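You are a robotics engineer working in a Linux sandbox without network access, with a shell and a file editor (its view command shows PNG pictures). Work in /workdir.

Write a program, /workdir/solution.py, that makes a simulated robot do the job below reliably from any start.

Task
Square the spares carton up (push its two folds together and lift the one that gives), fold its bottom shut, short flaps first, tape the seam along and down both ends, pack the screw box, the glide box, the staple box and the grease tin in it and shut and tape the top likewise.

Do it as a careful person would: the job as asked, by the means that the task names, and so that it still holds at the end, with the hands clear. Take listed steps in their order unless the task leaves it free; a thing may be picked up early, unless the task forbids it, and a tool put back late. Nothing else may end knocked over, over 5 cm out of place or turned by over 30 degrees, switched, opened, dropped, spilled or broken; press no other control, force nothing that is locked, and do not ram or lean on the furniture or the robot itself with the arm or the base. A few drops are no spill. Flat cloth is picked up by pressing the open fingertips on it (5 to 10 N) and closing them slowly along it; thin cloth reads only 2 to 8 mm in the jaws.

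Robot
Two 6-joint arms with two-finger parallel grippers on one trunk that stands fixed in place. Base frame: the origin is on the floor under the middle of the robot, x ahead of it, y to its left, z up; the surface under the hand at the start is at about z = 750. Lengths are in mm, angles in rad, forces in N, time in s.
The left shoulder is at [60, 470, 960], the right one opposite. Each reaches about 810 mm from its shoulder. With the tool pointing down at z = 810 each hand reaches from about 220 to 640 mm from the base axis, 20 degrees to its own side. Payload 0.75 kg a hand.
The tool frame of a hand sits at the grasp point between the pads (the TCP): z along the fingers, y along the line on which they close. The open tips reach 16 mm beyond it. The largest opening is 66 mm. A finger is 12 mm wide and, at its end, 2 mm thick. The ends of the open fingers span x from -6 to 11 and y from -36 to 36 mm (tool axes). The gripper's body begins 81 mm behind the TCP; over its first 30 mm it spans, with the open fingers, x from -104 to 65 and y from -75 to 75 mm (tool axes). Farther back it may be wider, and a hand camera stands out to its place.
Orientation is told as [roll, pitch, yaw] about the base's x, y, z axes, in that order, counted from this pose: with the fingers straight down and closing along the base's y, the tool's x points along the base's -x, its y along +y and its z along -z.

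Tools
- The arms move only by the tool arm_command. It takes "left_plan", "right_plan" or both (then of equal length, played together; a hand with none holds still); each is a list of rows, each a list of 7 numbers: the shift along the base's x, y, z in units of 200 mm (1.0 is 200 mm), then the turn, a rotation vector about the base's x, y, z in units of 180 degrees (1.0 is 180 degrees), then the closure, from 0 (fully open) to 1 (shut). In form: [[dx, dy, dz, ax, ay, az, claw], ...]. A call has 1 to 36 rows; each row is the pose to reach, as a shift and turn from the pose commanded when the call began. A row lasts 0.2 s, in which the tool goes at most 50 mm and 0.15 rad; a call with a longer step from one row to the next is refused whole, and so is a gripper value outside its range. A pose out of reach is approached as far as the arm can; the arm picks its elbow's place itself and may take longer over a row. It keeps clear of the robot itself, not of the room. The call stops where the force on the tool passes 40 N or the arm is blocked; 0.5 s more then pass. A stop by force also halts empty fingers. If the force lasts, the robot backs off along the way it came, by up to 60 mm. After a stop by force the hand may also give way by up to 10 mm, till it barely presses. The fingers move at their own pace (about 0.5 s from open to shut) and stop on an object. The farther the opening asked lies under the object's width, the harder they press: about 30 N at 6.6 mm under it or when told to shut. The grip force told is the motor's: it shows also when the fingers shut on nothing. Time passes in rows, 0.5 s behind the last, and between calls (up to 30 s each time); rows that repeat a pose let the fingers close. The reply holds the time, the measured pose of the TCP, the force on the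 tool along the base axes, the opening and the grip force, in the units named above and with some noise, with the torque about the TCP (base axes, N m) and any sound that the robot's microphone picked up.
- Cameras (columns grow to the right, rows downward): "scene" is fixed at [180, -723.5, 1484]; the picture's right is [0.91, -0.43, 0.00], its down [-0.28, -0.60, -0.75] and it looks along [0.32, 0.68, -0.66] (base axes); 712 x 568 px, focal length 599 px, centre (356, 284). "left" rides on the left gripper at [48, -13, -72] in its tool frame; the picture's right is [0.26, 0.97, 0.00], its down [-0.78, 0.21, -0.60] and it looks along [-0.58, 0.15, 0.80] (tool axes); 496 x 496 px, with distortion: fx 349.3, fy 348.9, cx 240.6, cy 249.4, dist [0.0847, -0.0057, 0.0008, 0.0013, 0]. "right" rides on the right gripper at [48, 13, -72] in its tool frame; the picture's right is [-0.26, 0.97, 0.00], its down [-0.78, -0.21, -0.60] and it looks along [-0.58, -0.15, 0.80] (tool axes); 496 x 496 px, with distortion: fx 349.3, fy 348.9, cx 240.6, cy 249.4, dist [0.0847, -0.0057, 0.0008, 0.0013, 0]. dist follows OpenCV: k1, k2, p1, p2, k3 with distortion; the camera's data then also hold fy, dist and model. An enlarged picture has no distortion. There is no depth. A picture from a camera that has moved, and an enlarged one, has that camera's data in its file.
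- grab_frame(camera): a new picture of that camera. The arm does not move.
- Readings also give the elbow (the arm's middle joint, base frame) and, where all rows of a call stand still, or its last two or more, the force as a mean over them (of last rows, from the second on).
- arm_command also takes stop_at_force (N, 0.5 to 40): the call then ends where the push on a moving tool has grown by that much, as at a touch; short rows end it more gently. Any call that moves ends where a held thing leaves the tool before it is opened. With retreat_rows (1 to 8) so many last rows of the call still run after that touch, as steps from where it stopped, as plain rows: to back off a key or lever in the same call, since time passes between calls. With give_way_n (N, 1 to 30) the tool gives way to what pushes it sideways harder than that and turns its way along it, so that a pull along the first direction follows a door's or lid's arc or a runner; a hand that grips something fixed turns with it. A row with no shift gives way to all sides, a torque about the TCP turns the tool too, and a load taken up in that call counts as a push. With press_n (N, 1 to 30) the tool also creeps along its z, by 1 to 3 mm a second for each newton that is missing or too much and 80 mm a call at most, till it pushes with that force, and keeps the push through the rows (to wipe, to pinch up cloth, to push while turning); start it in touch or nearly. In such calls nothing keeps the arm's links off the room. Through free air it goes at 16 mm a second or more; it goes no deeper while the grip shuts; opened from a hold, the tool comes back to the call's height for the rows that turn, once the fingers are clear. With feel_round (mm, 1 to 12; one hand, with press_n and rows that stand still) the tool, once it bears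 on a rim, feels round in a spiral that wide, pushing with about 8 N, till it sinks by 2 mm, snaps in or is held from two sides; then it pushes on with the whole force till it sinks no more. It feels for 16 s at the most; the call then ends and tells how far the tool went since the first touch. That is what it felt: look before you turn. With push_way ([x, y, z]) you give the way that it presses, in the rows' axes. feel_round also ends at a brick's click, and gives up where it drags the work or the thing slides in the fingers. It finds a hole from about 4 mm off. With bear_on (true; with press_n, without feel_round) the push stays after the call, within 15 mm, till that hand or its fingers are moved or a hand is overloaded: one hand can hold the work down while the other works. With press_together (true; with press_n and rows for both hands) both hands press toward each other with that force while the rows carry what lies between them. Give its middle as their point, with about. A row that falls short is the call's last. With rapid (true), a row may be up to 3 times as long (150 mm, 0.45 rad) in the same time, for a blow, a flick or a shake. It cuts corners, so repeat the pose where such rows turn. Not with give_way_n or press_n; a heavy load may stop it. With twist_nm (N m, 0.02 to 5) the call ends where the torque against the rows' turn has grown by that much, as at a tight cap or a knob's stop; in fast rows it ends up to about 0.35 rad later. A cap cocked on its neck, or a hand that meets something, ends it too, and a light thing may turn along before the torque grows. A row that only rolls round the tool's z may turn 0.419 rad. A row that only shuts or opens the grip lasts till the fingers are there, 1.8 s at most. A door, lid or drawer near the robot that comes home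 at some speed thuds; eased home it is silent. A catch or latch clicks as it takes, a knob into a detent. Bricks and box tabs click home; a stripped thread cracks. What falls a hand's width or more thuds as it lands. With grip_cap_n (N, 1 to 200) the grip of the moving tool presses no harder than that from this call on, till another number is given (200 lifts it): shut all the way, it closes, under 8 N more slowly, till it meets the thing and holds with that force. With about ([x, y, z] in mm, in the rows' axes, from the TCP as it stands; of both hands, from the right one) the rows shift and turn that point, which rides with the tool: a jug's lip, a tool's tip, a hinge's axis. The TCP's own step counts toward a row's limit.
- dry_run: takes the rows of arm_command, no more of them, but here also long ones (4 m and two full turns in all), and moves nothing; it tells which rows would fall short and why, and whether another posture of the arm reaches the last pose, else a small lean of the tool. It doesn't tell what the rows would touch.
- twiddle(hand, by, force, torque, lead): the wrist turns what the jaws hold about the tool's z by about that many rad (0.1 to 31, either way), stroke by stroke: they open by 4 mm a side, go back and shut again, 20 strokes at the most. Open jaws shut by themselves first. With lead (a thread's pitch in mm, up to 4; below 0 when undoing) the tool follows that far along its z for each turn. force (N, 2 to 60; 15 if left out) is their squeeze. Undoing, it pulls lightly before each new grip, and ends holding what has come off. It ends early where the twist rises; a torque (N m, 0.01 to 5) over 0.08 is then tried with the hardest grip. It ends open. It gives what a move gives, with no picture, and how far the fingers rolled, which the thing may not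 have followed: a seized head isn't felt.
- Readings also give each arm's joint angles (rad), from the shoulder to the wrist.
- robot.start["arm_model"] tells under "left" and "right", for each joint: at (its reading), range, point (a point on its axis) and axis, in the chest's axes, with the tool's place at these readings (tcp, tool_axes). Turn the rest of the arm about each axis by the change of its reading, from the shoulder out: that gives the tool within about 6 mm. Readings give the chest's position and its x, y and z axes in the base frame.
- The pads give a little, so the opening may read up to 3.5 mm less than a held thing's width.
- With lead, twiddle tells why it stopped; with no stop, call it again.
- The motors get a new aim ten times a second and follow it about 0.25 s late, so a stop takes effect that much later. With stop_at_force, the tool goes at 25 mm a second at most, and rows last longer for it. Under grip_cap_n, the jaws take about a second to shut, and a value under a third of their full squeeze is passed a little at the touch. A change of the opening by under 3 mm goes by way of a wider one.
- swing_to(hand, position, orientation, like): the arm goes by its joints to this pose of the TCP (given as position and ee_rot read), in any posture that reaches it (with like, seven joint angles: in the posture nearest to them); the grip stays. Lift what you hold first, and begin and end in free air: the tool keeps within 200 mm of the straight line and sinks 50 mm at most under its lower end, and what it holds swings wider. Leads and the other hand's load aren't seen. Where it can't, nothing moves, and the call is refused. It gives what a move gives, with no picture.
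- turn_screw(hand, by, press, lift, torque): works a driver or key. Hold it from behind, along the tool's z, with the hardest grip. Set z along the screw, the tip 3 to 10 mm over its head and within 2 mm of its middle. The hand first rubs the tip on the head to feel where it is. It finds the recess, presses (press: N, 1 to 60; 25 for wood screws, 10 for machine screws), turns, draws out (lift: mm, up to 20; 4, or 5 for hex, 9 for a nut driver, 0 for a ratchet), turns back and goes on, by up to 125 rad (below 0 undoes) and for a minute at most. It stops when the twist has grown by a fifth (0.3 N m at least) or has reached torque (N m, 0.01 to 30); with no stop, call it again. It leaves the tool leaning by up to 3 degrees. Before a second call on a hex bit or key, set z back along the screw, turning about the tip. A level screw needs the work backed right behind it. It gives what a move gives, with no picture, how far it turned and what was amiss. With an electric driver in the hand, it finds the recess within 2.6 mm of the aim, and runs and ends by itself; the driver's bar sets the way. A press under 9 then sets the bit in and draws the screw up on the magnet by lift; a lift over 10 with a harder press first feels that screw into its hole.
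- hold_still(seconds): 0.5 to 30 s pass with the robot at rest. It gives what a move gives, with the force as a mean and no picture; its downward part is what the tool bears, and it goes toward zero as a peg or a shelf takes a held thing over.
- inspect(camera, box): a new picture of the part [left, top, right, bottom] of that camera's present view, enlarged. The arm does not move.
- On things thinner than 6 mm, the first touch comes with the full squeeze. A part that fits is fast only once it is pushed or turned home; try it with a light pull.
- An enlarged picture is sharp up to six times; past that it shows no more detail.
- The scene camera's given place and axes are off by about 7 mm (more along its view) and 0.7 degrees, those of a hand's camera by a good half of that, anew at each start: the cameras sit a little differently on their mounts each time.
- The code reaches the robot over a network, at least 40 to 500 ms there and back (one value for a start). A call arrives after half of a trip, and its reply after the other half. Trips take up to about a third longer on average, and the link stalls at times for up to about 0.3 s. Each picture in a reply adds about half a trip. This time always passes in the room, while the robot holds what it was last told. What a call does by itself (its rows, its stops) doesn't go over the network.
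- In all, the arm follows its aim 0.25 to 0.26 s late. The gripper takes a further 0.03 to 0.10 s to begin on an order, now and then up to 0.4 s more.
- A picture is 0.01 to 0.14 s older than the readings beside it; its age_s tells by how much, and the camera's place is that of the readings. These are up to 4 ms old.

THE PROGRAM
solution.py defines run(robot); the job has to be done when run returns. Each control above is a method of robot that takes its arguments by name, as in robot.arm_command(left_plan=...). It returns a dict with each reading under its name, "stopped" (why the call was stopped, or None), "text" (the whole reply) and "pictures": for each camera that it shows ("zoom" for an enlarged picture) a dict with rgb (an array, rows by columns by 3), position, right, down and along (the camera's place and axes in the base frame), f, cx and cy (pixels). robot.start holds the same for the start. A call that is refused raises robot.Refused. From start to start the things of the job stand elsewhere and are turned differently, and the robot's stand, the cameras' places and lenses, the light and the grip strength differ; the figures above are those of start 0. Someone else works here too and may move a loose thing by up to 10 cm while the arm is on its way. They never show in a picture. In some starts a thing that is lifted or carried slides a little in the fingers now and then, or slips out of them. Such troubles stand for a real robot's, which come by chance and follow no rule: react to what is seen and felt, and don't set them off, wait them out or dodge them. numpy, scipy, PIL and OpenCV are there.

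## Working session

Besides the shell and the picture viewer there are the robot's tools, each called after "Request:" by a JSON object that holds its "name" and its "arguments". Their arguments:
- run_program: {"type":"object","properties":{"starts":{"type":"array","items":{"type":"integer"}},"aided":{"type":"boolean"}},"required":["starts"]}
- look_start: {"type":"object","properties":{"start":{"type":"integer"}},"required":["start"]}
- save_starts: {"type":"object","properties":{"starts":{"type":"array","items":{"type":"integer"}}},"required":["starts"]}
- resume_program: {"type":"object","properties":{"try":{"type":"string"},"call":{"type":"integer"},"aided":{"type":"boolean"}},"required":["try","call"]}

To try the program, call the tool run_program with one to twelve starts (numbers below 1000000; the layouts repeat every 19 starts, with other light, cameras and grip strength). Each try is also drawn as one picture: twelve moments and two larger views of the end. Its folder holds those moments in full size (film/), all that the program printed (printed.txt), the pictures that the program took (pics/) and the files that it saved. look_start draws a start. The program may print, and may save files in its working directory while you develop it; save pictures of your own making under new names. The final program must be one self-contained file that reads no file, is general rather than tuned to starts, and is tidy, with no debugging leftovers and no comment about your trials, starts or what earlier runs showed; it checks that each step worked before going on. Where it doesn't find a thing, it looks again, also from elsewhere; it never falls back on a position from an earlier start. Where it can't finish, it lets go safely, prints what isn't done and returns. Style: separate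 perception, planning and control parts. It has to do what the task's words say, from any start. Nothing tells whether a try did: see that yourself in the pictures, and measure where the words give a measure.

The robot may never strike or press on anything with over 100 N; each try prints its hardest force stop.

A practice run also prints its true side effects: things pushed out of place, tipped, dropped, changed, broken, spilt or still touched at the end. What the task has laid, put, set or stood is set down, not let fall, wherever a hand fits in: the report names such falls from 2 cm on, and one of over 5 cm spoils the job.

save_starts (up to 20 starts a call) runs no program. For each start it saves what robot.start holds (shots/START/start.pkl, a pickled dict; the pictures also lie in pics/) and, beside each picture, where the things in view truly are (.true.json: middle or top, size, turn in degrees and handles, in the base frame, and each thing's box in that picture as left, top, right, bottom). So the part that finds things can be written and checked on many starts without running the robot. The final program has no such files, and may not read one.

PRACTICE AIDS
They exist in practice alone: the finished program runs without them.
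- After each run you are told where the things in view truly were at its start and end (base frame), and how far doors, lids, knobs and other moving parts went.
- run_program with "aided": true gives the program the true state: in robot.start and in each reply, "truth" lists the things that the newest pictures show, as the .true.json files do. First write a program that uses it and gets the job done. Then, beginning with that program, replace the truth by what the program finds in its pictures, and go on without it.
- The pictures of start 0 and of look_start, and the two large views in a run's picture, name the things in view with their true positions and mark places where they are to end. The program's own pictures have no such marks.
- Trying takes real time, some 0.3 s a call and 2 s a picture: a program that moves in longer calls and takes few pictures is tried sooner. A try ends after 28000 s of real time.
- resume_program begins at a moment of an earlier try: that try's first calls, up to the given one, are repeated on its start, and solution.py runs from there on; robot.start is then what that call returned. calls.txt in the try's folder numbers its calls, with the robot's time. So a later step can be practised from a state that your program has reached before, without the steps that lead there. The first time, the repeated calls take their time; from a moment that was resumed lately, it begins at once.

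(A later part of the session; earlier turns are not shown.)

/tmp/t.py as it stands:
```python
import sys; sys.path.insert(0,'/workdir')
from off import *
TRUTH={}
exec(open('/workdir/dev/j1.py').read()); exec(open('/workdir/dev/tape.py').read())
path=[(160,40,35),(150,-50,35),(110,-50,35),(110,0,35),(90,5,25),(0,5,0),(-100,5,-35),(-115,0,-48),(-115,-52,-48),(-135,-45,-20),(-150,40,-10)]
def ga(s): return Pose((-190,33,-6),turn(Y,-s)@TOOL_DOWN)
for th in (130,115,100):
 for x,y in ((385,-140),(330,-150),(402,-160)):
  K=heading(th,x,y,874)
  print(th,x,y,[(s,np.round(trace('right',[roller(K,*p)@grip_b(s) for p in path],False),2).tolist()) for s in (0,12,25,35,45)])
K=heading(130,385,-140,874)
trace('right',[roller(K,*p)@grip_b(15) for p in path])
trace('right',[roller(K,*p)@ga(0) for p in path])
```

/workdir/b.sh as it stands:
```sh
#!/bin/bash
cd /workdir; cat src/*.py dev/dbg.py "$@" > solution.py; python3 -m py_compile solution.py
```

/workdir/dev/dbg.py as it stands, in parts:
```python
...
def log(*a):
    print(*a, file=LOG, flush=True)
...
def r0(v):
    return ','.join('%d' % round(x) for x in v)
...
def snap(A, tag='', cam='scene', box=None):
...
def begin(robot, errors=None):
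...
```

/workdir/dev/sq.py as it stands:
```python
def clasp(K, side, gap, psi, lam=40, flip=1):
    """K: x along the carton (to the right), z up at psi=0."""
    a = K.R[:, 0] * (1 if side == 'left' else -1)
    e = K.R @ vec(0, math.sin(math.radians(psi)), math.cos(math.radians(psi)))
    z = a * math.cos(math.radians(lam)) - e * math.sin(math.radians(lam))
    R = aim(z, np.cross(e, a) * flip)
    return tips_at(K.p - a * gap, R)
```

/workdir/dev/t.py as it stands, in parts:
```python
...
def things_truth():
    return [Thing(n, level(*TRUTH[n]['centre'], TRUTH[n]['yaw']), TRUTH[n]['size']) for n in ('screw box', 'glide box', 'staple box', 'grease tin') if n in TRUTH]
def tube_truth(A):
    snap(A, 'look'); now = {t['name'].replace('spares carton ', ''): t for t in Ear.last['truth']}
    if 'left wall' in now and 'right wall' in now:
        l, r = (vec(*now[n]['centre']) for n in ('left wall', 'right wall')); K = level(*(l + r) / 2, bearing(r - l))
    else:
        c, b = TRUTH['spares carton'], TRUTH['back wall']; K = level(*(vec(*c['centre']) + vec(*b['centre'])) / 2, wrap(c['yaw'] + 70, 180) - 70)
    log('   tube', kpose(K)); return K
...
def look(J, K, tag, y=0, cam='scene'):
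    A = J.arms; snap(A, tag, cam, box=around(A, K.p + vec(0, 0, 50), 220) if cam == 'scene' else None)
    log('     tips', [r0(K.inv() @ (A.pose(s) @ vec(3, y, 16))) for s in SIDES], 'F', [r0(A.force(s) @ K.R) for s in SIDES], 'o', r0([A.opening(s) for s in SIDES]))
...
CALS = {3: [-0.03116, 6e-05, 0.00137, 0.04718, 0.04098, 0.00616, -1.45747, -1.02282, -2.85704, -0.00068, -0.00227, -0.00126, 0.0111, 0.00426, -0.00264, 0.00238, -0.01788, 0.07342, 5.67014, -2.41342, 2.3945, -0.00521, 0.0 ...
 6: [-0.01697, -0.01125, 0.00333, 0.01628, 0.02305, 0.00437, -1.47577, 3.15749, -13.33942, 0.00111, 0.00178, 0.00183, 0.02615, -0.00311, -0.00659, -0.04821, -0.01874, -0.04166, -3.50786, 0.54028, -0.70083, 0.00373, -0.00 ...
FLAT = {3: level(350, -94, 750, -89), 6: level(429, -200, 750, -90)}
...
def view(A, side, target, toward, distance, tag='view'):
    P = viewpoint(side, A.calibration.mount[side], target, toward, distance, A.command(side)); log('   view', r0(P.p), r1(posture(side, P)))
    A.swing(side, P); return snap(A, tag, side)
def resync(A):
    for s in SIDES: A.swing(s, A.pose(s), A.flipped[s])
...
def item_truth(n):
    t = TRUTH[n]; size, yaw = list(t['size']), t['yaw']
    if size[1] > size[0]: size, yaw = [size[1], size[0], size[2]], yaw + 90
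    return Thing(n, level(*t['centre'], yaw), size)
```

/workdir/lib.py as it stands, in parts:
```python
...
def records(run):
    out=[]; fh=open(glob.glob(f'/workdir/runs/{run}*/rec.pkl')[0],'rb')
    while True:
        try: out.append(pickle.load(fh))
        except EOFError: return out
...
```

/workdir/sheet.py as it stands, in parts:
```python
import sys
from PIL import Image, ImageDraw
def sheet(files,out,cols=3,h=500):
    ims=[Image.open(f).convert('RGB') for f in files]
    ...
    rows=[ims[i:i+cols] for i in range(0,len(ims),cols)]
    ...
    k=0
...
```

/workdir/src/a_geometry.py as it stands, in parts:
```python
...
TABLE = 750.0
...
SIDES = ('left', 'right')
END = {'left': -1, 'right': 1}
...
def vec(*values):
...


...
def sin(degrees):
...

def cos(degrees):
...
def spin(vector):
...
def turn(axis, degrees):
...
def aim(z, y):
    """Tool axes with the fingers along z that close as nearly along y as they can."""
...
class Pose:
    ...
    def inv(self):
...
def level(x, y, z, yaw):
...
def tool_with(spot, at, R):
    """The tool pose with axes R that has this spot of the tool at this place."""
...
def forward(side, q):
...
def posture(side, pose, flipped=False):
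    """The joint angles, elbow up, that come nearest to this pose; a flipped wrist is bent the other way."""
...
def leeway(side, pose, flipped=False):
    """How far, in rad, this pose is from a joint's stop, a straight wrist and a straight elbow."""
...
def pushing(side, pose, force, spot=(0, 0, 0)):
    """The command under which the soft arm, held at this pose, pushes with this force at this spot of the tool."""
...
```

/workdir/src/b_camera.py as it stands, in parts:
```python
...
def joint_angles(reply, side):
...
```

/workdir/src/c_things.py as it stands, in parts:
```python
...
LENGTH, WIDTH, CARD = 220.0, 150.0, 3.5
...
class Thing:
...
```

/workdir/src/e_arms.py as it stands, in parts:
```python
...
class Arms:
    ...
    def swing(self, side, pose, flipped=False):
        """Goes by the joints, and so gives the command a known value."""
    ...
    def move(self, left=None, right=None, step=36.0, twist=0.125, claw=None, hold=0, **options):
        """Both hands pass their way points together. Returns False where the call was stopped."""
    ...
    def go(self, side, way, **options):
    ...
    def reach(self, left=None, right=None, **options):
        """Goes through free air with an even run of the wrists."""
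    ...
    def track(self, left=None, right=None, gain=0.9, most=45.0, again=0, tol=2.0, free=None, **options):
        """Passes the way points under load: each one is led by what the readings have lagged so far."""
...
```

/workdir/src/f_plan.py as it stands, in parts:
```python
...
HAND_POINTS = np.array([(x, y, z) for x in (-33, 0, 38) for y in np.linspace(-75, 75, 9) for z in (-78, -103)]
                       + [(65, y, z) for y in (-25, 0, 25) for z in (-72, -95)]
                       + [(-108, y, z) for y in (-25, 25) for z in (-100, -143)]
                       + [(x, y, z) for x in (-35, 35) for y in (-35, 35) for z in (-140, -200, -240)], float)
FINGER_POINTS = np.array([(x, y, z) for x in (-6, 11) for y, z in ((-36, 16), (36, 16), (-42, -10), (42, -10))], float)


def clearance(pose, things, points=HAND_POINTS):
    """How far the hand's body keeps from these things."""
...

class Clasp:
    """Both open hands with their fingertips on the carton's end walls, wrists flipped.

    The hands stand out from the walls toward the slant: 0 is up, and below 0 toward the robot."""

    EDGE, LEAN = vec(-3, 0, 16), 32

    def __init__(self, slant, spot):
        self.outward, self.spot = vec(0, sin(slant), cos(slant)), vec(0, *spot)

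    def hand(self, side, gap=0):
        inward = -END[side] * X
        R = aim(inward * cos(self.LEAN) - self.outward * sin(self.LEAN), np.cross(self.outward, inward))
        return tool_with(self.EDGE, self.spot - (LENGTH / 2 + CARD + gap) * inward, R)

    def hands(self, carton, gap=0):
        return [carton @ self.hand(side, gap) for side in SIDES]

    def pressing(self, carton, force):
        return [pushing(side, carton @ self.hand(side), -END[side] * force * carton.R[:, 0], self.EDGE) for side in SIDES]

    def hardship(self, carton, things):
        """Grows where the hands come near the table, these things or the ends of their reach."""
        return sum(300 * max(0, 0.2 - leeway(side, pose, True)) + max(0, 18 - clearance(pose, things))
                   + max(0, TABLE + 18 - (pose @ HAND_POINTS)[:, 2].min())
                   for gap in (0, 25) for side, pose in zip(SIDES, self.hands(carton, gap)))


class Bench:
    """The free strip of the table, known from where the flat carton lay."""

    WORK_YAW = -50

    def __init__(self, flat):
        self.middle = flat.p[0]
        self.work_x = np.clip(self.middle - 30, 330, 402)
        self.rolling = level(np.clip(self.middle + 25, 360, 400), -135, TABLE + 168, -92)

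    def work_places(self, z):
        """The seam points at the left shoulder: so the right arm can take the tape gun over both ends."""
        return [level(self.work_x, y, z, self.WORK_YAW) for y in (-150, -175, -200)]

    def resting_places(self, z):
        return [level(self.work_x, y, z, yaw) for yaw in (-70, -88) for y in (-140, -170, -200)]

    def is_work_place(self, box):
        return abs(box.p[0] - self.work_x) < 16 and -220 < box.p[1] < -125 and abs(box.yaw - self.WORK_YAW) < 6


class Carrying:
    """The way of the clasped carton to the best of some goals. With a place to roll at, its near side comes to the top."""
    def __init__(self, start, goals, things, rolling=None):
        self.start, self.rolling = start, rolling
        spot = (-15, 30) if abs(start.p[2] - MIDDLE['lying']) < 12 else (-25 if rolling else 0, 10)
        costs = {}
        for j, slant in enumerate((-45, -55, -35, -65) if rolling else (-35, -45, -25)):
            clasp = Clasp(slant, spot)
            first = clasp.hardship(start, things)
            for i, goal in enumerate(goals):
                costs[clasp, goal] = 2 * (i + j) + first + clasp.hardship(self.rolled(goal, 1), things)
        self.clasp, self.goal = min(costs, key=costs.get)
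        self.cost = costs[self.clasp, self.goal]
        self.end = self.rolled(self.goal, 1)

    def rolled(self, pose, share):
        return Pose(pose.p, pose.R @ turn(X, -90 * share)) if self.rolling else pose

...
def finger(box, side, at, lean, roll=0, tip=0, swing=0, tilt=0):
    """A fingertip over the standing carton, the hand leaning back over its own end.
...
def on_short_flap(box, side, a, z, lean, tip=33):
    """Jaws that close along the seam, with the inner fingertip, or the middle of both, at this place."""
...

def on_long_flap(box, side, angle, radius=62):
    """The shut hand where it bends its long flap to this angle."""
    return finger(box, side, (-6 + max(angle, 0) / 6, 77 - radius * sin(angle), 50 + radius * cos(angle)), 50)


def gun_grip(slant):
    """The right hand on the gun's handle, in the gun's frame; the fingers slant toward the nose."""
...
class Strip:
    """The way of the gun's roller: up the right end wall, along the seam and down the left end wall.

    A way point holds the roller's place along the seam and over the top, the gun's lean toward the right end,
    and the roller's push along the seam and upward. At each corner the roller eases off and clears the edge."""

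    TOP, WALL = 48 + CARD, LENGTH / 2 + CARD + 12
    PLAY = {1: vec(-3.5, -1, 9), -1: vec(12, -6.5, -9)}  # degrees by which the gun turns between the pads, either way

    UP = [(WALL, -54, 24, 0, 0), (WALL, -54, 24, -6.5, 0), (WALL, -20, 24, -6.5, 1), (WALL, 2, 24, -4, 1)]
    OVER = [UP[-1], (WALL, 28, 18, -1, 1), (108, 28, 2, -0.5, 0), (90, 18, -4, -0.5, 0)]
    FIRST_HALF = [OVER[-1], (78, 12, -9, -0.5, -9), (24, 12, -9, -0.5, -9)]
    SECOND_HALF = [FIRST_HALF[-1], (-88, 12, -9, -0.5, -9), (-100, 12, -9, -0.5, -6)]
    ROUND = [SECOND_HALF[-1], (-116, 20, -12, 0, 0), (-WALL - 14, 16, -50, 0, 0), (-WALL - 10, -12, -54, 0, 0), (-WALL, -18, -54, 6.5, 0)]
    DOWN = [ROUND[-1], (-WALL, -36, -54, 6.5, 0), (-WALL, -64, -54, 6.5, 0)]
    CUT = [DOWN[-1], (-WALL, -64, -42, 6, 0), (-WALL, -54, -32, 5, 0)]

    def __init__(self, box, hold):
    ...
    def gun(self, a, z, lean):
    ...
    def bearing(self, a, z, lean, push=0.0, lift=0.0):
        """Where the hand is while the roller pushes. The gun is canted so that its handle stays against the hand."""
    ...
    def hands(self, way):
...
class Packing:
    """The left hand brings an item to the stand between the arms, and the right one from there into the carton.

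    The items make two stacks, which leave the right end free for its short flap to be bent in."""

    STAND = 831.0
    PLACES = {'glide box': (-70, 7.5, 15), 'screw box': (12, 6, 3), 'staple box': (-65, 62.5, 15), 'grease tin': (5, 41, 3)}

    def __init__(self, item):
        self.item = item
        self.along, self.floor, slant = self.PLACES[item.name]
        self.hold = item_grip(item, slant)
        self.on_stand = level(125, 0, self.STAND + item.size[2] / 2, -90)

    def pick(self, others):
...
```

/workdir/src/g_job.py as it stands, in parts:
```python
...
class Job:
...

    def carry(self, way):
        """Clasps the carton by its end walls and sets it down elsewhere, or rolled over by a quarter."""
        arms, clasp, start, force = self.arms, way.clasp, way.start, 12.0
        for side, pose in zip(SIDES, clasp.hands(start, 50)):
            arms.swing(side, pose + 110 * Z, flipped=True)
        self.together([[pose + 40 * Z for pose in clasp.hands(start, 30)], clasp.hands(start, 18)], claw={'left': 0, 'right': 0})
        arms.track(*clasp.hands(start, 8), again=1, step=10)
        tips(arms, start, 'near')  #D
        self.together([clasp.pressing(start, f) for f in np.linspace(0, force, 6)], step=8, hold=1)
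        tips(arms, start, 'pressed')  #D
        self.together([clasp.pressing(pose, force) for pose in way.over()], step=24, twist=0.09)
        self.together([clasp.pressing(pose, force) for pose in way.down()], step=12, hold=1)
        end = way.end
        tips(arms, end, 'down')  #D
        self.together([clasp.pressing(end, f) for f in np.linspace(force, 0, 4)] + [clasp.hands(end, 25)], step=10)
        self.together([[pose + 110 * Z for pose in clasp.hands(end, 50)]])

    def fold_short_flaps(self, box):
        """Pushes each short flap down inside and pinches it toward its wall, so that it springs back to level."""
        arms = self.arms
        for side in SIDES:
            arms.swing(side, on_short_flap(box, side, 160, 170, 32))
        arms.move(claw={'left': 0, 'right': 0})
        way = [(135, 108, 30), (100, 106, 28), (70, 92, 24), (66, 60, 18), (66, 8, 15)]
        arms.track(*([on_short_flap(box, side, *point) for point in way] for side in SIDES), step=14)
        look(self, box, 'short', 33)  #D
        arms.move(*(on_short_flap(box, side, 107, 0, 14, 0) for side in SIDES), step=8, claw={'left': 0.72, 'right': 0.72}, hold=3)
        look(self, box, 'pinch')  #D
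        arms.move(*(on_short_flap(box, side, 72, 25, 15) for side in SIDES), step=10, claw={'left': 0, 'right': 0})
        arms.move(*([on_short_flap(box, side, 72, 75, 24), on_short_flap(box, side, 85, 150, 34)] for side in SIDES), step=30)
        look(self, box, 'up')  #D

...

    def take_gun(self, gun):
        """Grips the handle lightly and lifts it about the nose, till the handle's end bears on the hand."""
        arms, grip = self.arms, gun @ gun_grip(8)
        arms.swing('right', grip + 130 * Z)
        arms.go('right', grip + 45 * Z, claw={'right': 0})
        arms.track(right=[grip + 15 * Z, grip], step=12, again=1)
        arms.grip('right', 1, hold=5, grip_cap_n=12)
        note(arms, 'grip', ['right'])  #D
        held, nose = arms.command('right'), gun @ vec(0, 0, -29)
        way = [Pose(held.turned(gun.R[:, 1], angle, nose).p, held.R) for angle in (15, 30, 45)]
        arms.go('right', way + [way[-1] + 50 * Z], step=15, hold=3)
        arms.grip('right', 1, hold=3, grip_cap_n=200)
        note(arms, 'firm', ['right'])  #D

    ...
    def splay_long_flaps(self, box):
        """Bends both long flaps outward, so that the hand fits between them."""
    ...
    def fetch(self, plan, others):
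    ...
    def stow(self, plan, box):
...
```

```bash
cd /workdir && cat > /tmp/q.py <<'E'
exec(open('lib.py').read())
R=records('066')
for name,k,r,sent,err in R[:22]:
    print(name, {a:(np.round(b,1).tolist() if a in('position',) else len(b) if isinstance(b,list) else b) for a,b in k.items()}, {a:b for a,b in r.items() if 'reach' in a})
    if 'left_joint angles' in r: print('    ',joint_angles(r,'left'),joint_angles(r,'right'))
K=level(329,-142,799,-71); B=Bench(level(350,-94,750,-89))
W=Carrying(K,B.work_places(799),[])
print(W.cost,W.clasp.outward,W.goal.p)
for s,p in zip(SIDES,W.clasp.hands(K,8)): print(s,p.p,posture(s,p,True),leeway(s,p,True))
for s,p in zip(SIDES,W.clasp.hands(W.end,8)): print(s,p.p,posture(s,p,True),leeway(s,p,True))
E
python3 /tmp/q.py
```

```text
grab_frame {'camera': 'scene'} {}
swing_to {'hand': 'left', 'position': [276.6, 32.2, 928.6], 'orientation': 3, 'like': 7} {}
     [ 0.84  0.28  2.1  -1.35 -0.73  1.52] [ 0.07  0.62  1.49 -2.29 -1.78  1.42]
swing_to {'hand': 'right', 'position': [427.9, -299.4, 925.4], 'orientation': 3, 'like': 7} {}
     [ 0.84  0.28  2.1  -1.35 -0.73  1.52] [ 0.07  0.62  1.49 -2.3  -1.78  1.42]
grab_frame {'camera': 'scene'} {}
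swing_to {'hand': 'left', 'position': [254.9, 16.0, 933.0], 'orientation': 3, 'like': 7} {}
     [ 1.3   0.25  2.21  0.72 -0.55 -1.23] [ 0.07  0.62  1.49 -2.3  -1.78  1.42]
swing_to {'hand': 'right', 'position': [388.1, -316.1, 922.1], 'orientation': 3, 'like': 7} {}
     [ 1.3   0.25  2.21  0.73 -0.55 -1.23] [-0.07  0.26  2.19 -1.93 -1.26 -0.01]
arm_command {'left_plan': 5, 'right_plan': 5} {'left hand out of reach, approached as far as the arm can': "row 4 (row 4: the arm would meet the robot's body; short by 20.0 mm and 0.0 rad)"}
     [ 1.3   0.48  2.15  0.54 -0.69 -1.01] [-0.01  0.49  2.24 -1.75 -1.14 -0.32]
arm_command {'left_plan': 5, 'right_plan': 5} {'left hand out of reach, approached as far as the arm can': "row 1 (row 1: the arm would meet the robot's body; short by 8.0 mm and 0.017 rad)"}
     [ 1.3   0.48  2.15  0.54 -0.69 -1.01] [ 0.01  0.51  2.24 -1.74 -1.13 -0.33]
arm_command {'left_plan': 12, 'right_plan': 12} {'left hand out of reach, approached as far as the arm can': "row 1 (row 1: the arm would meet the robot's body; short by 9.0 mm and 0.017 rad)"}
     [ 1.3   0.48  2.14  0.53 -0.7  -1.  ] [ 0.02  0.52  2.24 -1.72 -1.13 -0.34]
arm_command {'left_plan': 10, 'right_plan': 10} {'left hand out of reach, approached as far as the arm can': "row 1 (row 1: the arm would meet the robot's body; short by 22.0 mm and 0.035 rad)"}
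     [ 1.3   0.48  2.14  0.53 -0.7  -1.  ] [ 0.08  0.5   2.25 -1.7  -1.12 -0.34]
arm_command {'left_plan': 10, 'right_plan': 10} {'left hand out of reach, approached as far as the arm can': "row 2 (row 2: the arm would meet the robot's body; short by 10.0 mm and 0.07 rad)"}
     [ 1.34  0.52  2.08  0.68 -0.72 -1.08] [ 0.11  0.54  2.13 -1.81 -1.17 -0.27]
arm_command {'left_plan': 15, 'right_plan': 15} {'left hand out of reach, approached as far as the arm can': "row 1 (row 1: the arm would meet the robot's body; short by 9.0 mm and 0.035 rad)"}
     [ 1.35  0.53  2.06  0.71 -0.72 -1.1 ] [ 0.12  0.57  2.07 -1.85 -1.19 -0.25]
arm_command {'left_plan': 4, 'right_plan': 4} {}
     [ 1.61  0.41  1.89  1.53 -0.94 -1.66] [ 0.02  0.53  1.67 -2.12 -1.52  0.09]
grab_frame {'camera': 'scene'} {}
swing_to {'hand': 'left', 'position': [353.5, -76.1, 1015.5], 'orientation': 3, 'like': 7} {}
     [ 1.07  0.52  1.13  0.03  0.86 -0.15] [ 0.02  0.54  1.66 -2.12 -1.53  0.09]
swing_to {'hand': 'right', 'position': [265.0, -127.4, 1010.8], 'orientation': 3, 'like': 7} {}
     [ 1.07  0.52  1.13  0.03  0.86 -0.14] [ 0.75  0.03  1.85  0.62  1.15 -1.53]
arm_command {'left_plan': 1, 'right_plan': 1} {}
     [ 1.07  0.53  1.12  0.03  0.87 -0.14] [ 0.76  0.03  1.86  0.63  1.16 -1.53]
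arm_command {'left_plan': 2, 'right_plan': 2} {}
     [ 1.07  0.56  1.24  0.04  0.71 -0.15] [ 0.76  0.07  1.96  0.68  1.02 -1.65]
arm_command {'left_plan': 1, 'right_plan': 1} {}
     [ 1.07  0.58  1.31  0.06  0.61 -0.18] [ 0.76  0.13  2.02  0.75  0.93 -1.75]
inspect {'camera': 'scene', 'box': 4} {}
arm_command {'left_plan': 10, 'right_plan': 10} {}
     [ 0.98  0.65  1.26  0.2   0.59 -0.39] [ 0.82 -0.    2.28  0.85  0.78 -1.84]
inspect {'camera': 'scene', 'box': 4} {}
0 [ 0.   -0.57  0.82] [ 330. -150.  799.]
left [281.29 -13.9  813.86] [ 1.26  0.63  2.04  0.53 -0.7  -0.95] 0.5925558838229689
right [ 370.27 -272.32  813.86] [ 0.06  0.56  2.25 -1.66 -1.13 -0.31] 0.6643613213066039
left [239.55 -47.5  813.86] [ 1.51  0.74  1.75  1.39 -0.87 -1.41] 0.47527560877244235
right [ 415.23 -256.87  813.86] [ 0.11  0.73  1.79 -2.03 -1.35 -0.07] 0.48367539937466386
```

```bash
cd /workdir && python3 sheet.py 2 568 runs/066_start3/v01_look.jpg runs/066_start3/v18_look.jpg && cat start0/pics/000_scene.json | head -50; ls runs/066_start3/film
```

```text
{"position": [180.0, -723.5, 1484.0], "right": [0.905, -0.4254, 0.0], "down": [-0.28, -0.5956, -0.7529], "along": [0.3203, 0.6813, -0.6582], "f": 599.1, "cx": 356.0, "cy": 284.0, "age_s": 0.113}00_231s.png
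01_260s.png
02_307s.png
03_342s.png
04_396s.png
05_400s.png
06_455s.png
07_484s.png
08_510s.png
09_539s.png
10_615s.png
11_644s.png
```

View /workdir/view/a.png

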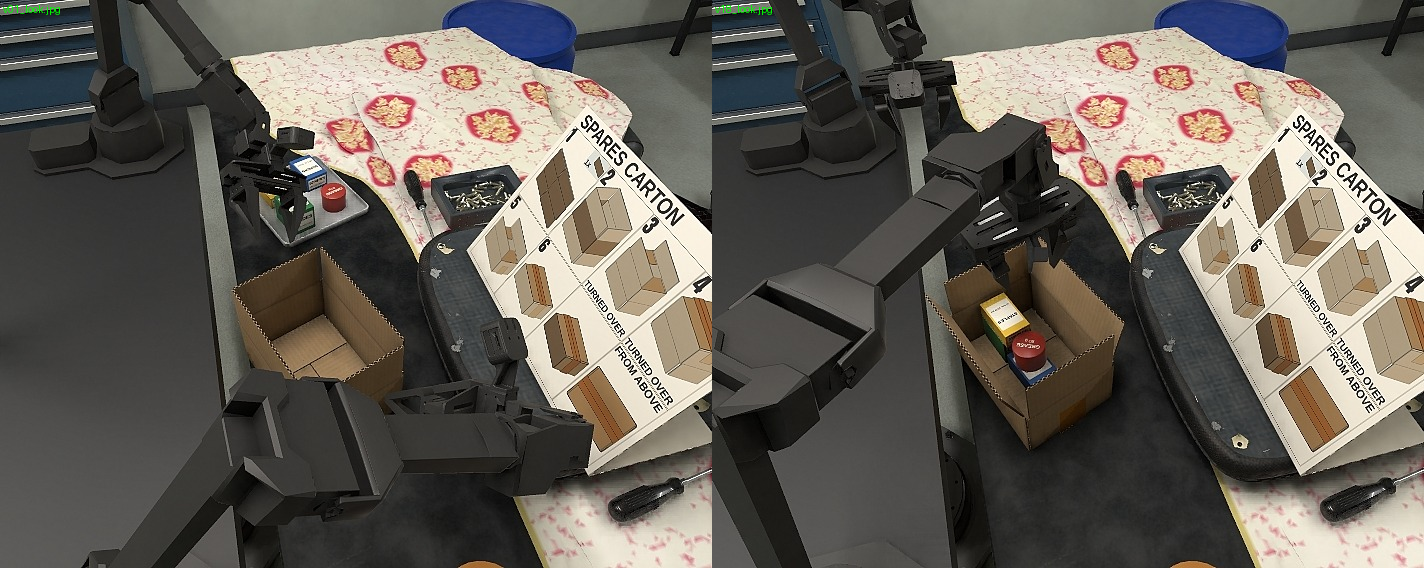

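```bash
cd /workdir && cat > /tmp/q.py <<'E'
exec(open('lib.py').read())
ST=Thing('stand',level(-120,0,782,0),(600,1400,100))
for q in ([1.3,0.48,2.15,0.54,-0.69,-1.01],[1.34,0.52,2.08,0.68,-0.72,-1.08],[1.35,0.53,2.06,0.71,-0.72,-1.1]):
    P=forward('left',q); pts=P@HAND_POINTS; print(P.p,clearance(P,[ST]),pts[np.argsort(np.maximum(pts[:,0]-180,0)**2+np.maximum(pts[:,2]-832,0)**2)[:3]])
for x0 in (329,350,400,445):
  B=Bench(level(x0,-94,750,-89))
  for K in B.resting_places(799)[:4]:
    out=[]
    for sl in (-45,-35,-25,-15,0,15):
        c=Clasp(sl,(0,10)); out.append('%d:%d/%d'%(sl,c.hardship(K,[ST]),c.hardship(B.work_places(799)[0],[ST])))
    print(x0,K.p,round(K.yaw),out)
E
python3 /tmp/q.py
```

```text
[259.04  -2.63 856.11] -6.745281161063019 [[173.25  62.11 816.08]
 [159.66  80.48 826.21]
 [173.9   84.71 837.65]]
[259.67 -17.74 857.85] -9.51334559113684 [[170.49  40.45 815.25]
 [155.67  58.2  824.75]
 [169.49  63.6  836.21]]
[258.5  -22.42 857.72] -11.097203886935631 [[168.9   34.99 814.94]
 [153.93  52.64 824.39]
 [182.66  40.52 826.41]]
329 [ 330. -140.  799.] -70 ['-45:77/129', '-35:66/125', '-25:56/118', '-15:55/92', '0:33/87', '15:8/94']
329 [ 330. -170.  799.] -70 ['-45:77/129', '-35:66/125', '-25:56/118', '-15:55/92', '0:33/87', '15:8/94']
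329 [ 330. -200.  799.] -70 ['-45:77/129', '-35:66/125', '-25:56/118', '-15:55/92', '0:33/87', '15:8/94']
329 [ 330. -140.  799.] -88 ['-45:5/129', '-35:0/125', '-25:0/118', '-15:0/92', '0:0/87', '15:0/94']
350 [ 330. -140.  799.] -70 ['-45:77/129', '-35:66/125', '-25:56/118', '-15:55/92', '0:33/87', '15:8/94']
350 [ 330. -170.  799.] -70 ['-45:77/129', '-35:66/125', '-25:56/118', '-15:55/92', '0:33/87', '15:8/94']
350 [ 330. -200.  799.] -70 ['-45:77/129', '-35:66/125', '-25:56/118', '-15:55/92', '0:33/87', '15:8/94']
350 [ 330. -140.  799.] -88 ['-45:5/129', '-35:0/125', '-25:0/118', '-15:0/92', '0:0/87', '15:0/94']
400 [ 370. -140.  799.] -70 ['-45:25/97', '-35:7/94', '-25:0/88', '-15:0/73', '0:0/52', '15:0/106']
400 [ 370. -170.  799.] -70 ['-45:25/97', '-35:7/94', '-25:0/88', '-15:0/73', '0:0/52', '15:0/106']
400 [ 370. -200.  799.] -70 ['-45:25/97', '-35:7/94', '-25:0/88', '-15:0/73', '0:0/52', '15:0/106']
400 [ 370. -140.  799.] -88 ['-45:5/97', '-35:0/94', '-25:0/88', '-15:0/73', '0:0/52', '15:0/106']
445 [ 402. -140.  799.] -70 ['-45:5/48', '-35:0/35', '-25:0/34', '-15:0/33', '0:0/57', '15:0/146']
445 [ 402. -170.  799.] -70 ['-45:5/48', '-35:0/35', '-25:0/34', '-15:0/33', '0:0/57', '15:0/146']
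445 [ 402. -200.  799.] -70 ['-45:5/48', '-35:0/35', '-25:0/34', '-15:3/33', '0:2/57', '15:0/146']
445 [ 402. -140.  799.] -88 ['-45:5/48', '-35:0/35', '-25:0/34', '-15:0/33', '0:0/57', '15:0/146']
```

```bash
cd /workdir && cat an/lay.py | head -20; cat > /tmp/q.py <<'E'
exec(open('lib.py').read())
ST=Thing('stand',level(-130,0,782,0),(600,1400,100))
H=Pose((-203,32,-17),spin(np.radians([2.7,-1,.6]))@gun_grip(48).R)
GUN=np.array([(-105.5+55*cos(t),58+55*sin(t),z) for t in range(0,360,30) for z in (-25,25)]+[(-295,33,0),(0,0,29),(0,0,-29)])
for zc in (874,799):
 for x0,yaw in ((330,-50),(360,-50),(400,-50),(330,-60),(330,-70)):
  for y in (-150,-200):
    K=level(x0,y,zc,yaw); S=Strip(K,H); out=[]
    for pt in (S.UP[0],S.OVER[2],S.FIRST_HALF[2],S.SECOND_HALF[-1],S.ROUND[2],S.DOWN[-1],S.CUT[-1]):
        P=S.bearing(*pt); out.append('%.2f/%d/%d'%(leeway('right',P),clearance(P,[ST]),clearance(S.gun(*pt[:3]),[ST],GUN)))
    g=S.gun(*S.UP[0][:3])@GUN; g=g[g[:,2]<830]
    print(zc,x0,y,yaw,' '.join(out), g[np.argmax(g[:,0])].round() if len(g) else '')
E
python3 /tmp/q.py
```

```text
exec(open('/workdir/lib.py').read())
LAY=[]
for n in range(19):
    T={}
    for f in glob.glob(f'shots/{n}/pics/*.true.json'):
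        j=json.load(open(f)); j=j if isinstance(j,list) else j.get('things',j)
        T.update({t['name'].replace('spares carton ',''):t for t in j})
    if 'spares carton' not in T: T['spares carton']=dict(centre=[445,-66,752],yaw=-93)
    LAY.append(T)
SIZE={'screw box':(75,50,35),'glide box':(70,52,55),'staple box':(80,45,28),'grease tin':(52,52,40)}
HANDPTS=np.array([(x,y,z) for x in (-33,0,38) for y in np.linspace(-75,75,9) for z in (-78,-103)]+[(65,y,z) for y in (-25,0,25) for z in (-72,-95)]+[(-108,y,z) for y in (-25,25) for z in (-100,-143)]+[(x,y,z) for x in (-35,35) for y in (-35,35) for z in (-140,-200,-240)])
def item_clear(T,P,extra=()):
    pts=P@np.vstack([HANDPTS,*extra]); best=999
    for n,s in SIZE.items():
        t=T[n]; q=level(*t['centre'],t['yaw']).inv()@pts; d=np.abs(q)-np.array(t['size'])/2
        best=min(best,(np.linalg.norm(np.maximum(d,0),axis=1)+np.minimum(d.max(1),0)).min())
    return best
if __name__=='__main__' and len(sys.argv)>1:
  print(LAY[0]['glide box'],LAY[0]['picking tray'])
  for n,T in enumerate(LAY):
874 330 -150 -50 0.92/330/221 0.88/375/240 0.87/328/186 1.05/316/128 0.19/222/119 0.53/128/64 0.91/203/69 
874 330 -200 -50 1.02/330/221 0.92/375/240 0.84/328/186 1.01/316/128 0.53/222/119 0.69/128/64 0.95/203/69 
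874 360 -150 -50 0.94/352/251 0.89/390/266 0.85/338/211 1.01/318/147 0.22/222/134 0.55/128/91 0.90/203/95 
874 360 -200 -50 1.03/352/251 0.93/390/266 0.82/338/211 0.97/318/147 0.59/222/134 0.72/128/91 1.01/203/95 
874 400 -150 -50 0.94/382/291 0.92/412/302 0.83/354/246 0.97/326/178 0.24/222/161 0.56/128/121 0.89/203/133 
874 400 -200 -50 0.94/382/291 0.95/412/302 0.80/354/246 0.92/326/178 0.67/222/161 0.73/128/121 1.01/203/133 
874 330 -150 -60 0.79/301/201 0.85/364/224 0.98/326/180 0.93/316/135 -0.30/222/127 0.10/128/77 0.67/203/82 
874 330 -200 -60 0.91/301/201 0.88/364/224 0.94/326/180 0.97/316/135 0.17/222/127 0.52/128/77 0.82/203/82 
874 330 -150 -70 0.68/269/180 0.89/355/208 0.99/325/176 0.75/317/144 -0.75/222/138 -0.38/128/94 0.27/203/98 
874 330 -200 -70 0.81/269/180 0.88/355/208 1.04/325/176 0.86/317/144 -0.28/222/138 0.11/128/94 0.68/203/98 
799 330 -150 -50 0.77/282/218 0.63/310/212 0.65/257/156 0.85/241/79 0.44/147/59 0.44/53/20 0.83/128/53 [ 512. -328.  825.]
799 330 -200 -50 0.87/282/218 0.69/310/212 0.61/257/156 0.81/241/79 0.63/147/59 0.59/53/20 0.98/128/53 [ 512. -378.  825.]
799 360 -150 -50 0.79/307/248 0.65/328/241 0.61/269/185 0.80/244/107 0.47/147/85 0.45/53/41 0.83/128/78 [ 542. -328.  825.]
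799 360 -200 -50 0.89/307/248 0.70/328/241 0.57/269/185 0.76/244/107 0.69/147/85 0.60/53/41 0.98/128/78 [ 542. -378.  825.]
799 400 -150 -50 0.83/342/288 0.68/354/281 0.59/289/225 0.76/254/146 0.49/147/123 0.46/53/76 0.82/128/110 [ 582. -328.  825.]
799 400 -200 -50 0.87/342/288 0.72/354/281 0.55/289/225 0.70/254/146 0.72/147/123 0.61/53/76 0.90/128/110 [ 582. -378.  825.]
799 330 -150 -60 0.64/251/197 0.60/297/194 0.77/255/150 0.98/241/90 -0.07/147/73 0.21/53/38 0.68/128/69 [ 479. -357.  825.]
799 330 -200 -60 0.76/251/197 0.63/297/194 0.72/255/150 0.93/241/90 0.41/147/73 0.43/53/38 0.84/128/69 [ 479. -407.  825.]
799 330 -150 -70 0.50/216/175 0.64/286/175 0.91/253/144 0.98/243/103 -0.54/147/91 -0.27/53/67 0.50/128/89 [ 440. -380.  825.]
799 330 -200 -70 0.65/216/175 0.63/286/175 0.86/253/144 1.04/243/103 -0.05/147/91 0.21/53/67 0.70/128/89 [ 440. -430.  825.]
```

```bash
cd /workdir && cat > /tmp/q.py <<'E'
exec(open('lib.py').read())
K=level(330,-150,799,-50)
def flap(sgn,ang):
    c=vec(0,sgn*(77-38*sin(ang)),48+38*cos(ang)); return Thing('f',K@Pose(c,turn(X,sgn*ang)),(220,4,77))
FP=np.vstack([FINGER_POINTS,[(x,y,-50) for x in(-23,33) for y in(-55,-33,33,55)]])
for w in (-16,0,15,25,35):
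  for tilt in (-12,0,12):
    out=[]
    for a,z,lean in ((66,60,18),(62,48,18),(62,48,30)):
        P=finger(K,'left',(a,w,z),lean,90,33,0,tilt)
        out.append([round(leeway('left',P),2)]+[round(min(clearance(P,[f]),clearance(P,[f],FP))) for f in (flap(1,-14),flap(-1,-14),flap(-1,30),flap(-1,60))])
    print(w,tilt,out, K.inv()@(P@vec(-108,0,-120)))
E
python3 /tmp/q.py
```

```text
-16 -12 [[np.float64(0.41), 73, 26, 13, 1], [np.float64(0.38), 69, 22, 7, 0], [np.float64(0.47), 67, 21, 5, 0]] [-145.55 -152.85  126.72]
-16 0 [[np.float64(0.5), 51, 47, 8, 3], [np.float64(0.47), 47, 43, -1, 0], [np.float64(0.53), 46, 41, 0, 1]] [-158.58 -127.    149.28]
-16 12 [[np.float64(0.55), 31, 52, 16, 4], [np.float64(0.52), 27, 50, 9, 2], [np.float64(0.37), 26, 48, 10, 2]] [-168.63  -96.3   166.69]
0 -12 [[np.float64(0.44), 58, 41, 2, -1], [np.float64(0.41), 54, 37, -1, 8], [np.float64(0.5), 52, 35, 0, 8]] [-145.55 -136.85  126.72]
0 0 [[np.float64(0.52), 36, 48, 15, 2], [np.float64(0.49), 32, 37, 11, 8], [np.float64(0.5), 30, 31, 11, 9]] [-158.58 -111.    149.28]
0 12 [[np.float64(0.57), 15, 66, 29, 8], [np.float64(0.54), 12, 53, 25, 10], [np.float64(0.36), 10, 49, 26, 11]] [-168.63  -80.3   166.69]
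15 -12 [[np.float64(0.47), 46, 30, 13, 11], [np.float64(0.44), 40, 22, 9, 15], [np.float64(0.52), 38, 21, 7, 16]] [-145.55 -121.85  126.72]
15 0 [[np.float64(0.54), 25, 45, 28, 16], [np.float64(0.51), 18, 33, 25, 18], [np.float64(0.48), 16, 28, 22, 17]] [-158.58  -96.    149.28]
15 12 [[np.float64(0.58), 4, 69, 42, 22], [np.float64(0.55), -2, 58, 40, 23], [np.float64(0.35), 0, 54, 41, 23]] [-168.63  -65.3   166.69]
25 -12 [[np.float64(0.48), 38, 24, 23, 21], [np.float64(0.45), 31, 14, 13, 16], [np.float64(0.53), 28, 11, 10, 11]] [-145.55 -111.85  126.72]
25 0 [[np.float64(0.55), 19, 46, 37, 26], [np.float64(0.52), 9, 34, 32, 25], [np.float64(0.47), 6, 29, 30, 20]] [-158.58  -86.    149.28]
25 12 [[np.float64(0.59), 8, 73, 52, 32], [np.float64(0.56), 8, 63, 50, 32], [np.float64(0.35), 10, 59, 50, 32]] [-168.63  -55.3   166.69]
35 -12 [[np.float64(0.5), 32, 21, 28, 29], [np.float64(0.47), 23, 10, 20, 18], [np.float64(0.55), 20, 4, 18, 14]] [-145.55 -101.85  126.72]
35 0 [[np.float64(0.56), 18, 48, 47, 36], [np.float64(0.53), 7, 38, 41, 31], [np.float64(0.45), 3, 33, 39, 27]] [-158.58  -76.    149.28]
35 12 [[np.float64(0.6), 13, 79, 62, 42], [np.float64(0.57), 5, 69, 60, 42], [np.float64(0.35), 5, 65, 55, 41]] [-168.63  -45.3   166.69]
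```

```bash
cd /workdir && python3 - <<'E'
import re
p='src/f_plan.py'; s=open(p).read()
s=s.replace('''FINGER_POINTS = np.array([(x, y, z) for x in (-6, 11) for y, z in ((-36, 16), (36, 16), (-42, -10), (42, -10))], float)
''','''FINGER_POINTS = np.array([(x, y, z) for x in (-6, 11) for y, z in ((-36, 16), (36, 16), (-42, -10), (42, -10))], float)
STAND_TOP = 832.0
STAND = Thing('stand', level(-135, 0, STAND_TOP - 50, 0), (600, 1400, 100))
''')
a=s.index('class Clasp:'); b=s.index('class Bench:')
s=s[:a]+'''class Clasp:
    """An open hand with its fingertips on its end wall of the carton, the wrist flipped.

    The hand stands out from the wall toward the slant: 0 is up, and below 0 toward the robot."""

    EDGE, LEAN = vec(-3, 0, 16), 32

    def __init__(self, side, slant, spot):
        self.side, self.outward, self.spot = side, vec(0, sin(slant), cos(slant)), vec(0, *spot)

    def hand(self, carton, gap=0):
        inward = -END[self.side] * X
        R = aim(inward * cos(self.LEAN) - self.outward * sin(self.LEAN), np.cross(self.outward, inward))
        return carton @ tool_with(self.EDGE, self.spot - (LENGTH / 2 + CARD + gap) * inward, R)

    def pressing(self, carton, force):
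        return pushing(self.side, self.hand(carton), -END[self.side] * force * carton.R[:, 0], self.EDGE)

    def hardship(self, carton, things):
        """Grows where the hand comes near the table, the stand, these things or the ends of its reach."""
        return sum(300 * max(0, 0.2 - leeway(self.side, pose, True)) + max(0, 18 - clearance(pose, [STAND, *things]))
                   + max(0, TABLE + 18 - (pose @ HAND_POINTS)[:, 2].min()) for pose in (self.hand(carton), self.hand(carton, 25)))


'''+s[b:]
a=s.index('        costs = {}\n        for j, slant in enumerate((-45'); b=s.index('    def rolled(')
s=s[:a]+'''        slants = (-45, -55, -35, -65) if rolling else (-35, -45, -25, -10, 5, 20, 35)
        costs = {}
        for i, goal in enumerate(goals):
            picks = [min((2 * j + sum(Clasp(side, slant, spot).hardship(pose, things) for pose in (start, self.rolled(goal, 1))), slant)
                         for j, slant in enumerate(slants)) for side in SIDES]
            costs[goal, picks[0][1], picks[1][1]] = 2 * i + picks[0][0] + picks[1][0]
        goal, *slants = min(costs, key=costs.get)
        self.cost = min(costs.values())
        self.clasps = [Clasp(side, slant, spot) for side, slant in zip(SIDES, slants)]
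        self.end = self.rolled(goal, 1)
        log('carry', slants, self.cost, r0(goal.p), goal.yaw)  #D

    def hands(self, carton, gap):
        return [clasp.hand(carton, gap) for clasp in self.clasps]

    def pressing(self, carton, force):
        return [clasp.pressing(carton, force) for clasp in self.clasps]

'''+s[b:]
s=s.replace('''def on_long_flap(''','''def holding_short_flap(box, a, z, lean):
    """The left hand on its short flap, out of the near long flap's way."""
    return finger(box, 'left', (a, 15, z), lean, 90, 33)


def on_long_flap(''')
s=s.replace("    STAND = 831.0\n","").replace("self.STAND +","STAND_TOP +")
s=s.replace("UP = [(WALL, -54, 24, 0, 0), (WALL, -54, 24, -6.5, 0),","UP = [(WALL, -50, 24, 0, 0), (WALL, -50, 24, -6.5, 0),")
open(p,'w').write(s)
p='src/g_job.py'; s=open(p).read()
a=s.index('    def carry('); b=s.index('    def fold_short_flaps')
t=s[a:b].replace('arms, clasp, start, force = self.arms, way.clasp, way.start, 12.0','arms, start, force = self.arms, way.start, 12.0').replace('clasp.hands','way.hands').replace('clasp.pressing','way.pressing')
s=s[:a]+t+s[b:]
a=s.index('    def fold_short_flaps'); b=s.index('    def take_gun')
s=s[:a]+'''    def pinch_short_flaps(self, box, sides):
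        """Pinches these short flaps, which hang inside, toward their walls, so that they spring back to level."""
        arms = self.arms
        arms.move(**{side: on_short_flap(box, side, 107, 0, 14, 0) for side in sides}, step=8, claw=dict.fromkeys(sides, 0.72), hold=3)
        look(self, box, 'pinch')  #D
        arms.move(**{side: on_short_flap(box, side, 72, 25, 15) for side in sides}, step=10, claw=dict.fromkeys(sides, 0))
        arms.move(**{side: [on_short_flap(box, side, 72, 75, 24), on_short_flap(box, side, 85, 150, 34)] for side in sides}, step=30)
        look(self, box, 'up')  #D

    def fold_short_flaps(self, box, packed):
        """Folds both short flaps in. Over the stacks the left one cannot be overbent: the left hand stays on it."""
        arms = self.arms
        way = [(160, 170, 32), (135, 108, 30), (100, 106, 28), (70, 92, 24), (66, 60, 18), (66, 8, 15)]
        ways = {side: [on_short_flap(box, side, *point) for point in way] for side in SIDES}
        if packed:
            ways['left'] = [holding_short_flap(box, *point) for point in way[:-1] + [(62, 50, 18)]]
        for side in SIDES:
            arms.swing(side, ways[side][0])
        arms.move(claw={'left': 0, 'right': 0})
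        arms.track(*(ways[side][1:] for side in SIDES), step=14)
        look(self, box, 'short', 33)  #D
        if packed:
            lead = arms.lead['left'][:3] * (1, 1, 0)
            arms.go('left', pushing('left', holding_short_flap(box, 62, 46, 18) + lead, -14 * Z, (3, 33, 16)), step=6)
        self.pinch_short_flaps(box, ['right'] if packed else SIDES)

    def bend_long_flaps(self, box, sides, first, last):
        arms = self.arms
        arms.reach(**{side: on_long_flap(box, side, first - 4) + 60 * Z for side in sides}, claw=dict.fromkeys(sides, 1))
        arms.track(**{side: on_long_flap(box, side, first) for side in sides}, again=1)
        for part in np.array_split(np.arange(first, last + 1, 6), 3):  #D
            arms.move(**{side: [on_long_flap(box, side, angle) for angle in part] for side in sides}, step=10, hold=1)
            look(self, box, 'long')  #D
        arms.move(**{side: finger(box, side, (25, 40, 145), 50) for side in sides}, step=20, hold=1)
        look(self, box, 'off')  #D

    def fold_long_flaps(self, box, packed):
        """Bends both long flaps in at once, so that the pushes cancel. The near one first takes over the short flap that is held."""
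        arms = self.arms
        if packed:
            self.bend_long_flaps(box, ['right'], -39, 66)
            arms.go('left', [holding_short_flap(box, 66, 70, 18), holding_short_flap(box, 85, 160, 32)], step=20)
            look(self, box, 'free')  #D
        self.bend_long_flaps(box, SIDES, -39 if packed else -21, 105)

'''+s[b:]
open(p,'w').write(s)
E
cat > dev/x1.py <<'E'
def run(robot):
    A = begin(robot, CALS[3]); J = Job(A, None); resync(A)
    B = Bench(FLAT[3]); K = tube_truth(A); K.p[2] = 799
    J.carry(Carrying(K, B.work_places(799), things_truth())); K = tube_truth(A)
    J.splay_long_flaps(K); K = tube_truth(A)
    view(A, 'left', vec(384, 304, 780), -Z, 330)
    left = {n: item_truth(n) for n in Packing.PLACES}
    for n in Packing.PLACES:
        P = Packing(left.pop(n)); J.fetch(P, list(left.values())); snap(A, 'stand'); P.on_stand.p[:2] = TRUTH[n]['centre'][:2]
        J.stow(P, K); K = tube_truth(A); log(n, r0(K.inv() @ vec(*TRUTH[n]['centre'])), TRUTH[n]['yaw'], TRUTH[n]['tilt'])
    log('PACKED', A.last['t'])
    J.fold_short_flaps(K, True); K = tube_truth(A); J.fold_long_flaps(K, True); K = tube_truth(A)
E
./b.sh dev/t.py dev/x1.py && echo built
```

```text
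built
```

Request:
{"name": "resume_program", "arguments": {"try": "065_start3", "call": 212, "aided": true}}

```text
start 3: the program ran to its end; ended at 706 s after 196 calls; force stops 0; side effects: none; picture: runs/067_start3/film.png
truly, at the start (base frame, mm): spares carton middle [350.0, -94.0, 752.0], turned -89.0 degrees; screw box middle [411.0, 369.0, 771.0], turned -161.0 degrees; spares carton inside top [308.0, -95.0, 828.0], turned -89.0 degrees; glide box middle [358.0, 240.0, 781.0], turned -161.0 degrees; staple box middle [324.0, 336.0, 768.0], turned -161.0 degrees; grease tin middle [445.0, 270.0, 774.0], turned -161.0 degrees; spares carton left bottom flap middle [267.0, -61.0, 758.0], turned to 0.0 degrees (shut 90.0, open 0.0); spares carton left wall middle [349.0, -59.0, 758.0], turned to 2.0 degrees (shut 90.0, open 0.0); spares carton front bottom flap middle [264.0, -96.0, 752.0], turned to 0.0 degrees (shut 90.0, open 0.0); picking tray middle [384.0, 304.0, 757.0], turned -161.0 degrees; spares carton left top flap middle [431.0, -57.0, 758.0], turned to 0.0 degrees (shut 90.0, open 0.0); spares carton front top flap middle [436.0, -92.0, 752.0], turned to 0.0 degrees (shut 90.0, open 0.0); spares carton back bottom flap middle [268.0, -246.0, 761.0], turned to 0.0 degrees (shut 90.0, open 0.0); spares carton back wall middle [354.0, -244.0, 761.0], turned to 178.0 degrees (shut 90.0, open 0.0); spares carton right bottom flap middle [272.0, -281.0, 754.0], turned to -0.0 degrees (shut 90.0, open 0.0); spares carton right wall middle [355.0, -279.0, 754.0], turned to 2.0 degrees (shut 90.0, open 0.0)
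truly, at the end (base frame, mm): spares carton middle [399.0, -114.0, 800.0], turned -58.0 degrees; screw box middle [339.0, -169.0, 773.0], turned -147.0 degrees; staple box middle [301.0, -105.0, 826.0], turned -147.0 degrees; spares carton back top flap middle [294.0, -183.0, 874.0], turned to 48.1 degrees (shut 90.0, open 0.0); spares carton front top flap middle [375.0, -129.0, 874.0], turned to 46.6 degrees (shut 90.0, open 0.0); spares carton right top flap middle [373.0, -219.0, 844.0], turned to 89.6 degrees (shut 90.0, open 0.0); spares carton left top flap middle [296.0, -94.0, 846.0], turned to 87.6 degrees (shut 90.0, open 0.0); spares carton back wall middle [270.0, -199.0, 800.0], turned to 91.2 degrees (shut 90.0, open 0.0); spares carton right wall middle [394.0, -251.0, 800.0], turned to 88.8 degrees (shut 90.0, open 0.0); spares carton left wall middle [274.0, -62.0, 800.0], turned to 88.8 degrees (shut 90.0, open 0.0); spares carton back bottom flap middle [303.0, -178.0, 752.0], turned to 90.0 degrees (shut 90.0, open 0.0); spares carton right bottom flap middle [373.0, -219.0, 755.0], turned to 89.7 degrees (shut 90.0, open 0.0); spares carton left bottom flap middle [296.0, -94.0, 755.0], turned to 89.7 degrees (shut 90.0, open 0.0); screw middle [586.0, 24.0, 821.0], turned -90.0 degrees; carton leaflet middle [720.0, -210.0, 963.0], turned -90.0 degrees; red tape gun middle [408.0, -536.0, 779.0], turned 0.0 degrees
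truly, parts that move: spares carton left bottom flap turns from 90 (shut) to 0 (open) degrees: 0 at the start, 0 to 89.9 on the way, 89.7 at the end; spares carton left wall turns from 90 (shut) to 0 (open) degrees: 2 at the start, 2 to 89.2 on the way, 88.8 at the end; spares carton front bottom flap turns from 90 (shut) to 0 (open) degrees: 0 at the start, 0 to 90.2 on the way, 90 at the end; spares carton left top flap turns from 90 (shut) to 0 (open) degrees: 0 at the start, 0 to 92 on the way, 87.6 at the end; spares carton front top flap turns from 90 (shut) to 0 (open) degrees: 0 at the start, -34.2 to 90.3 on the way, 46.6 at the end; spares carton back bottom flap turns from 90 (shut) to 0 (open) degrees: 0 at the start, 0 to 90.1 on the way, 90 at the end; spares carton back wall turns from 90 (shut) to 0 (open) degrees: 178 at the start, 90.9 to 178 on the way, 91.2 at the end; spares carton right bottom flap turns from 90 (shut) to 0 (open) degrees: -0 at the start, -0 to 89.9 on the way, 89.7 at the end
```

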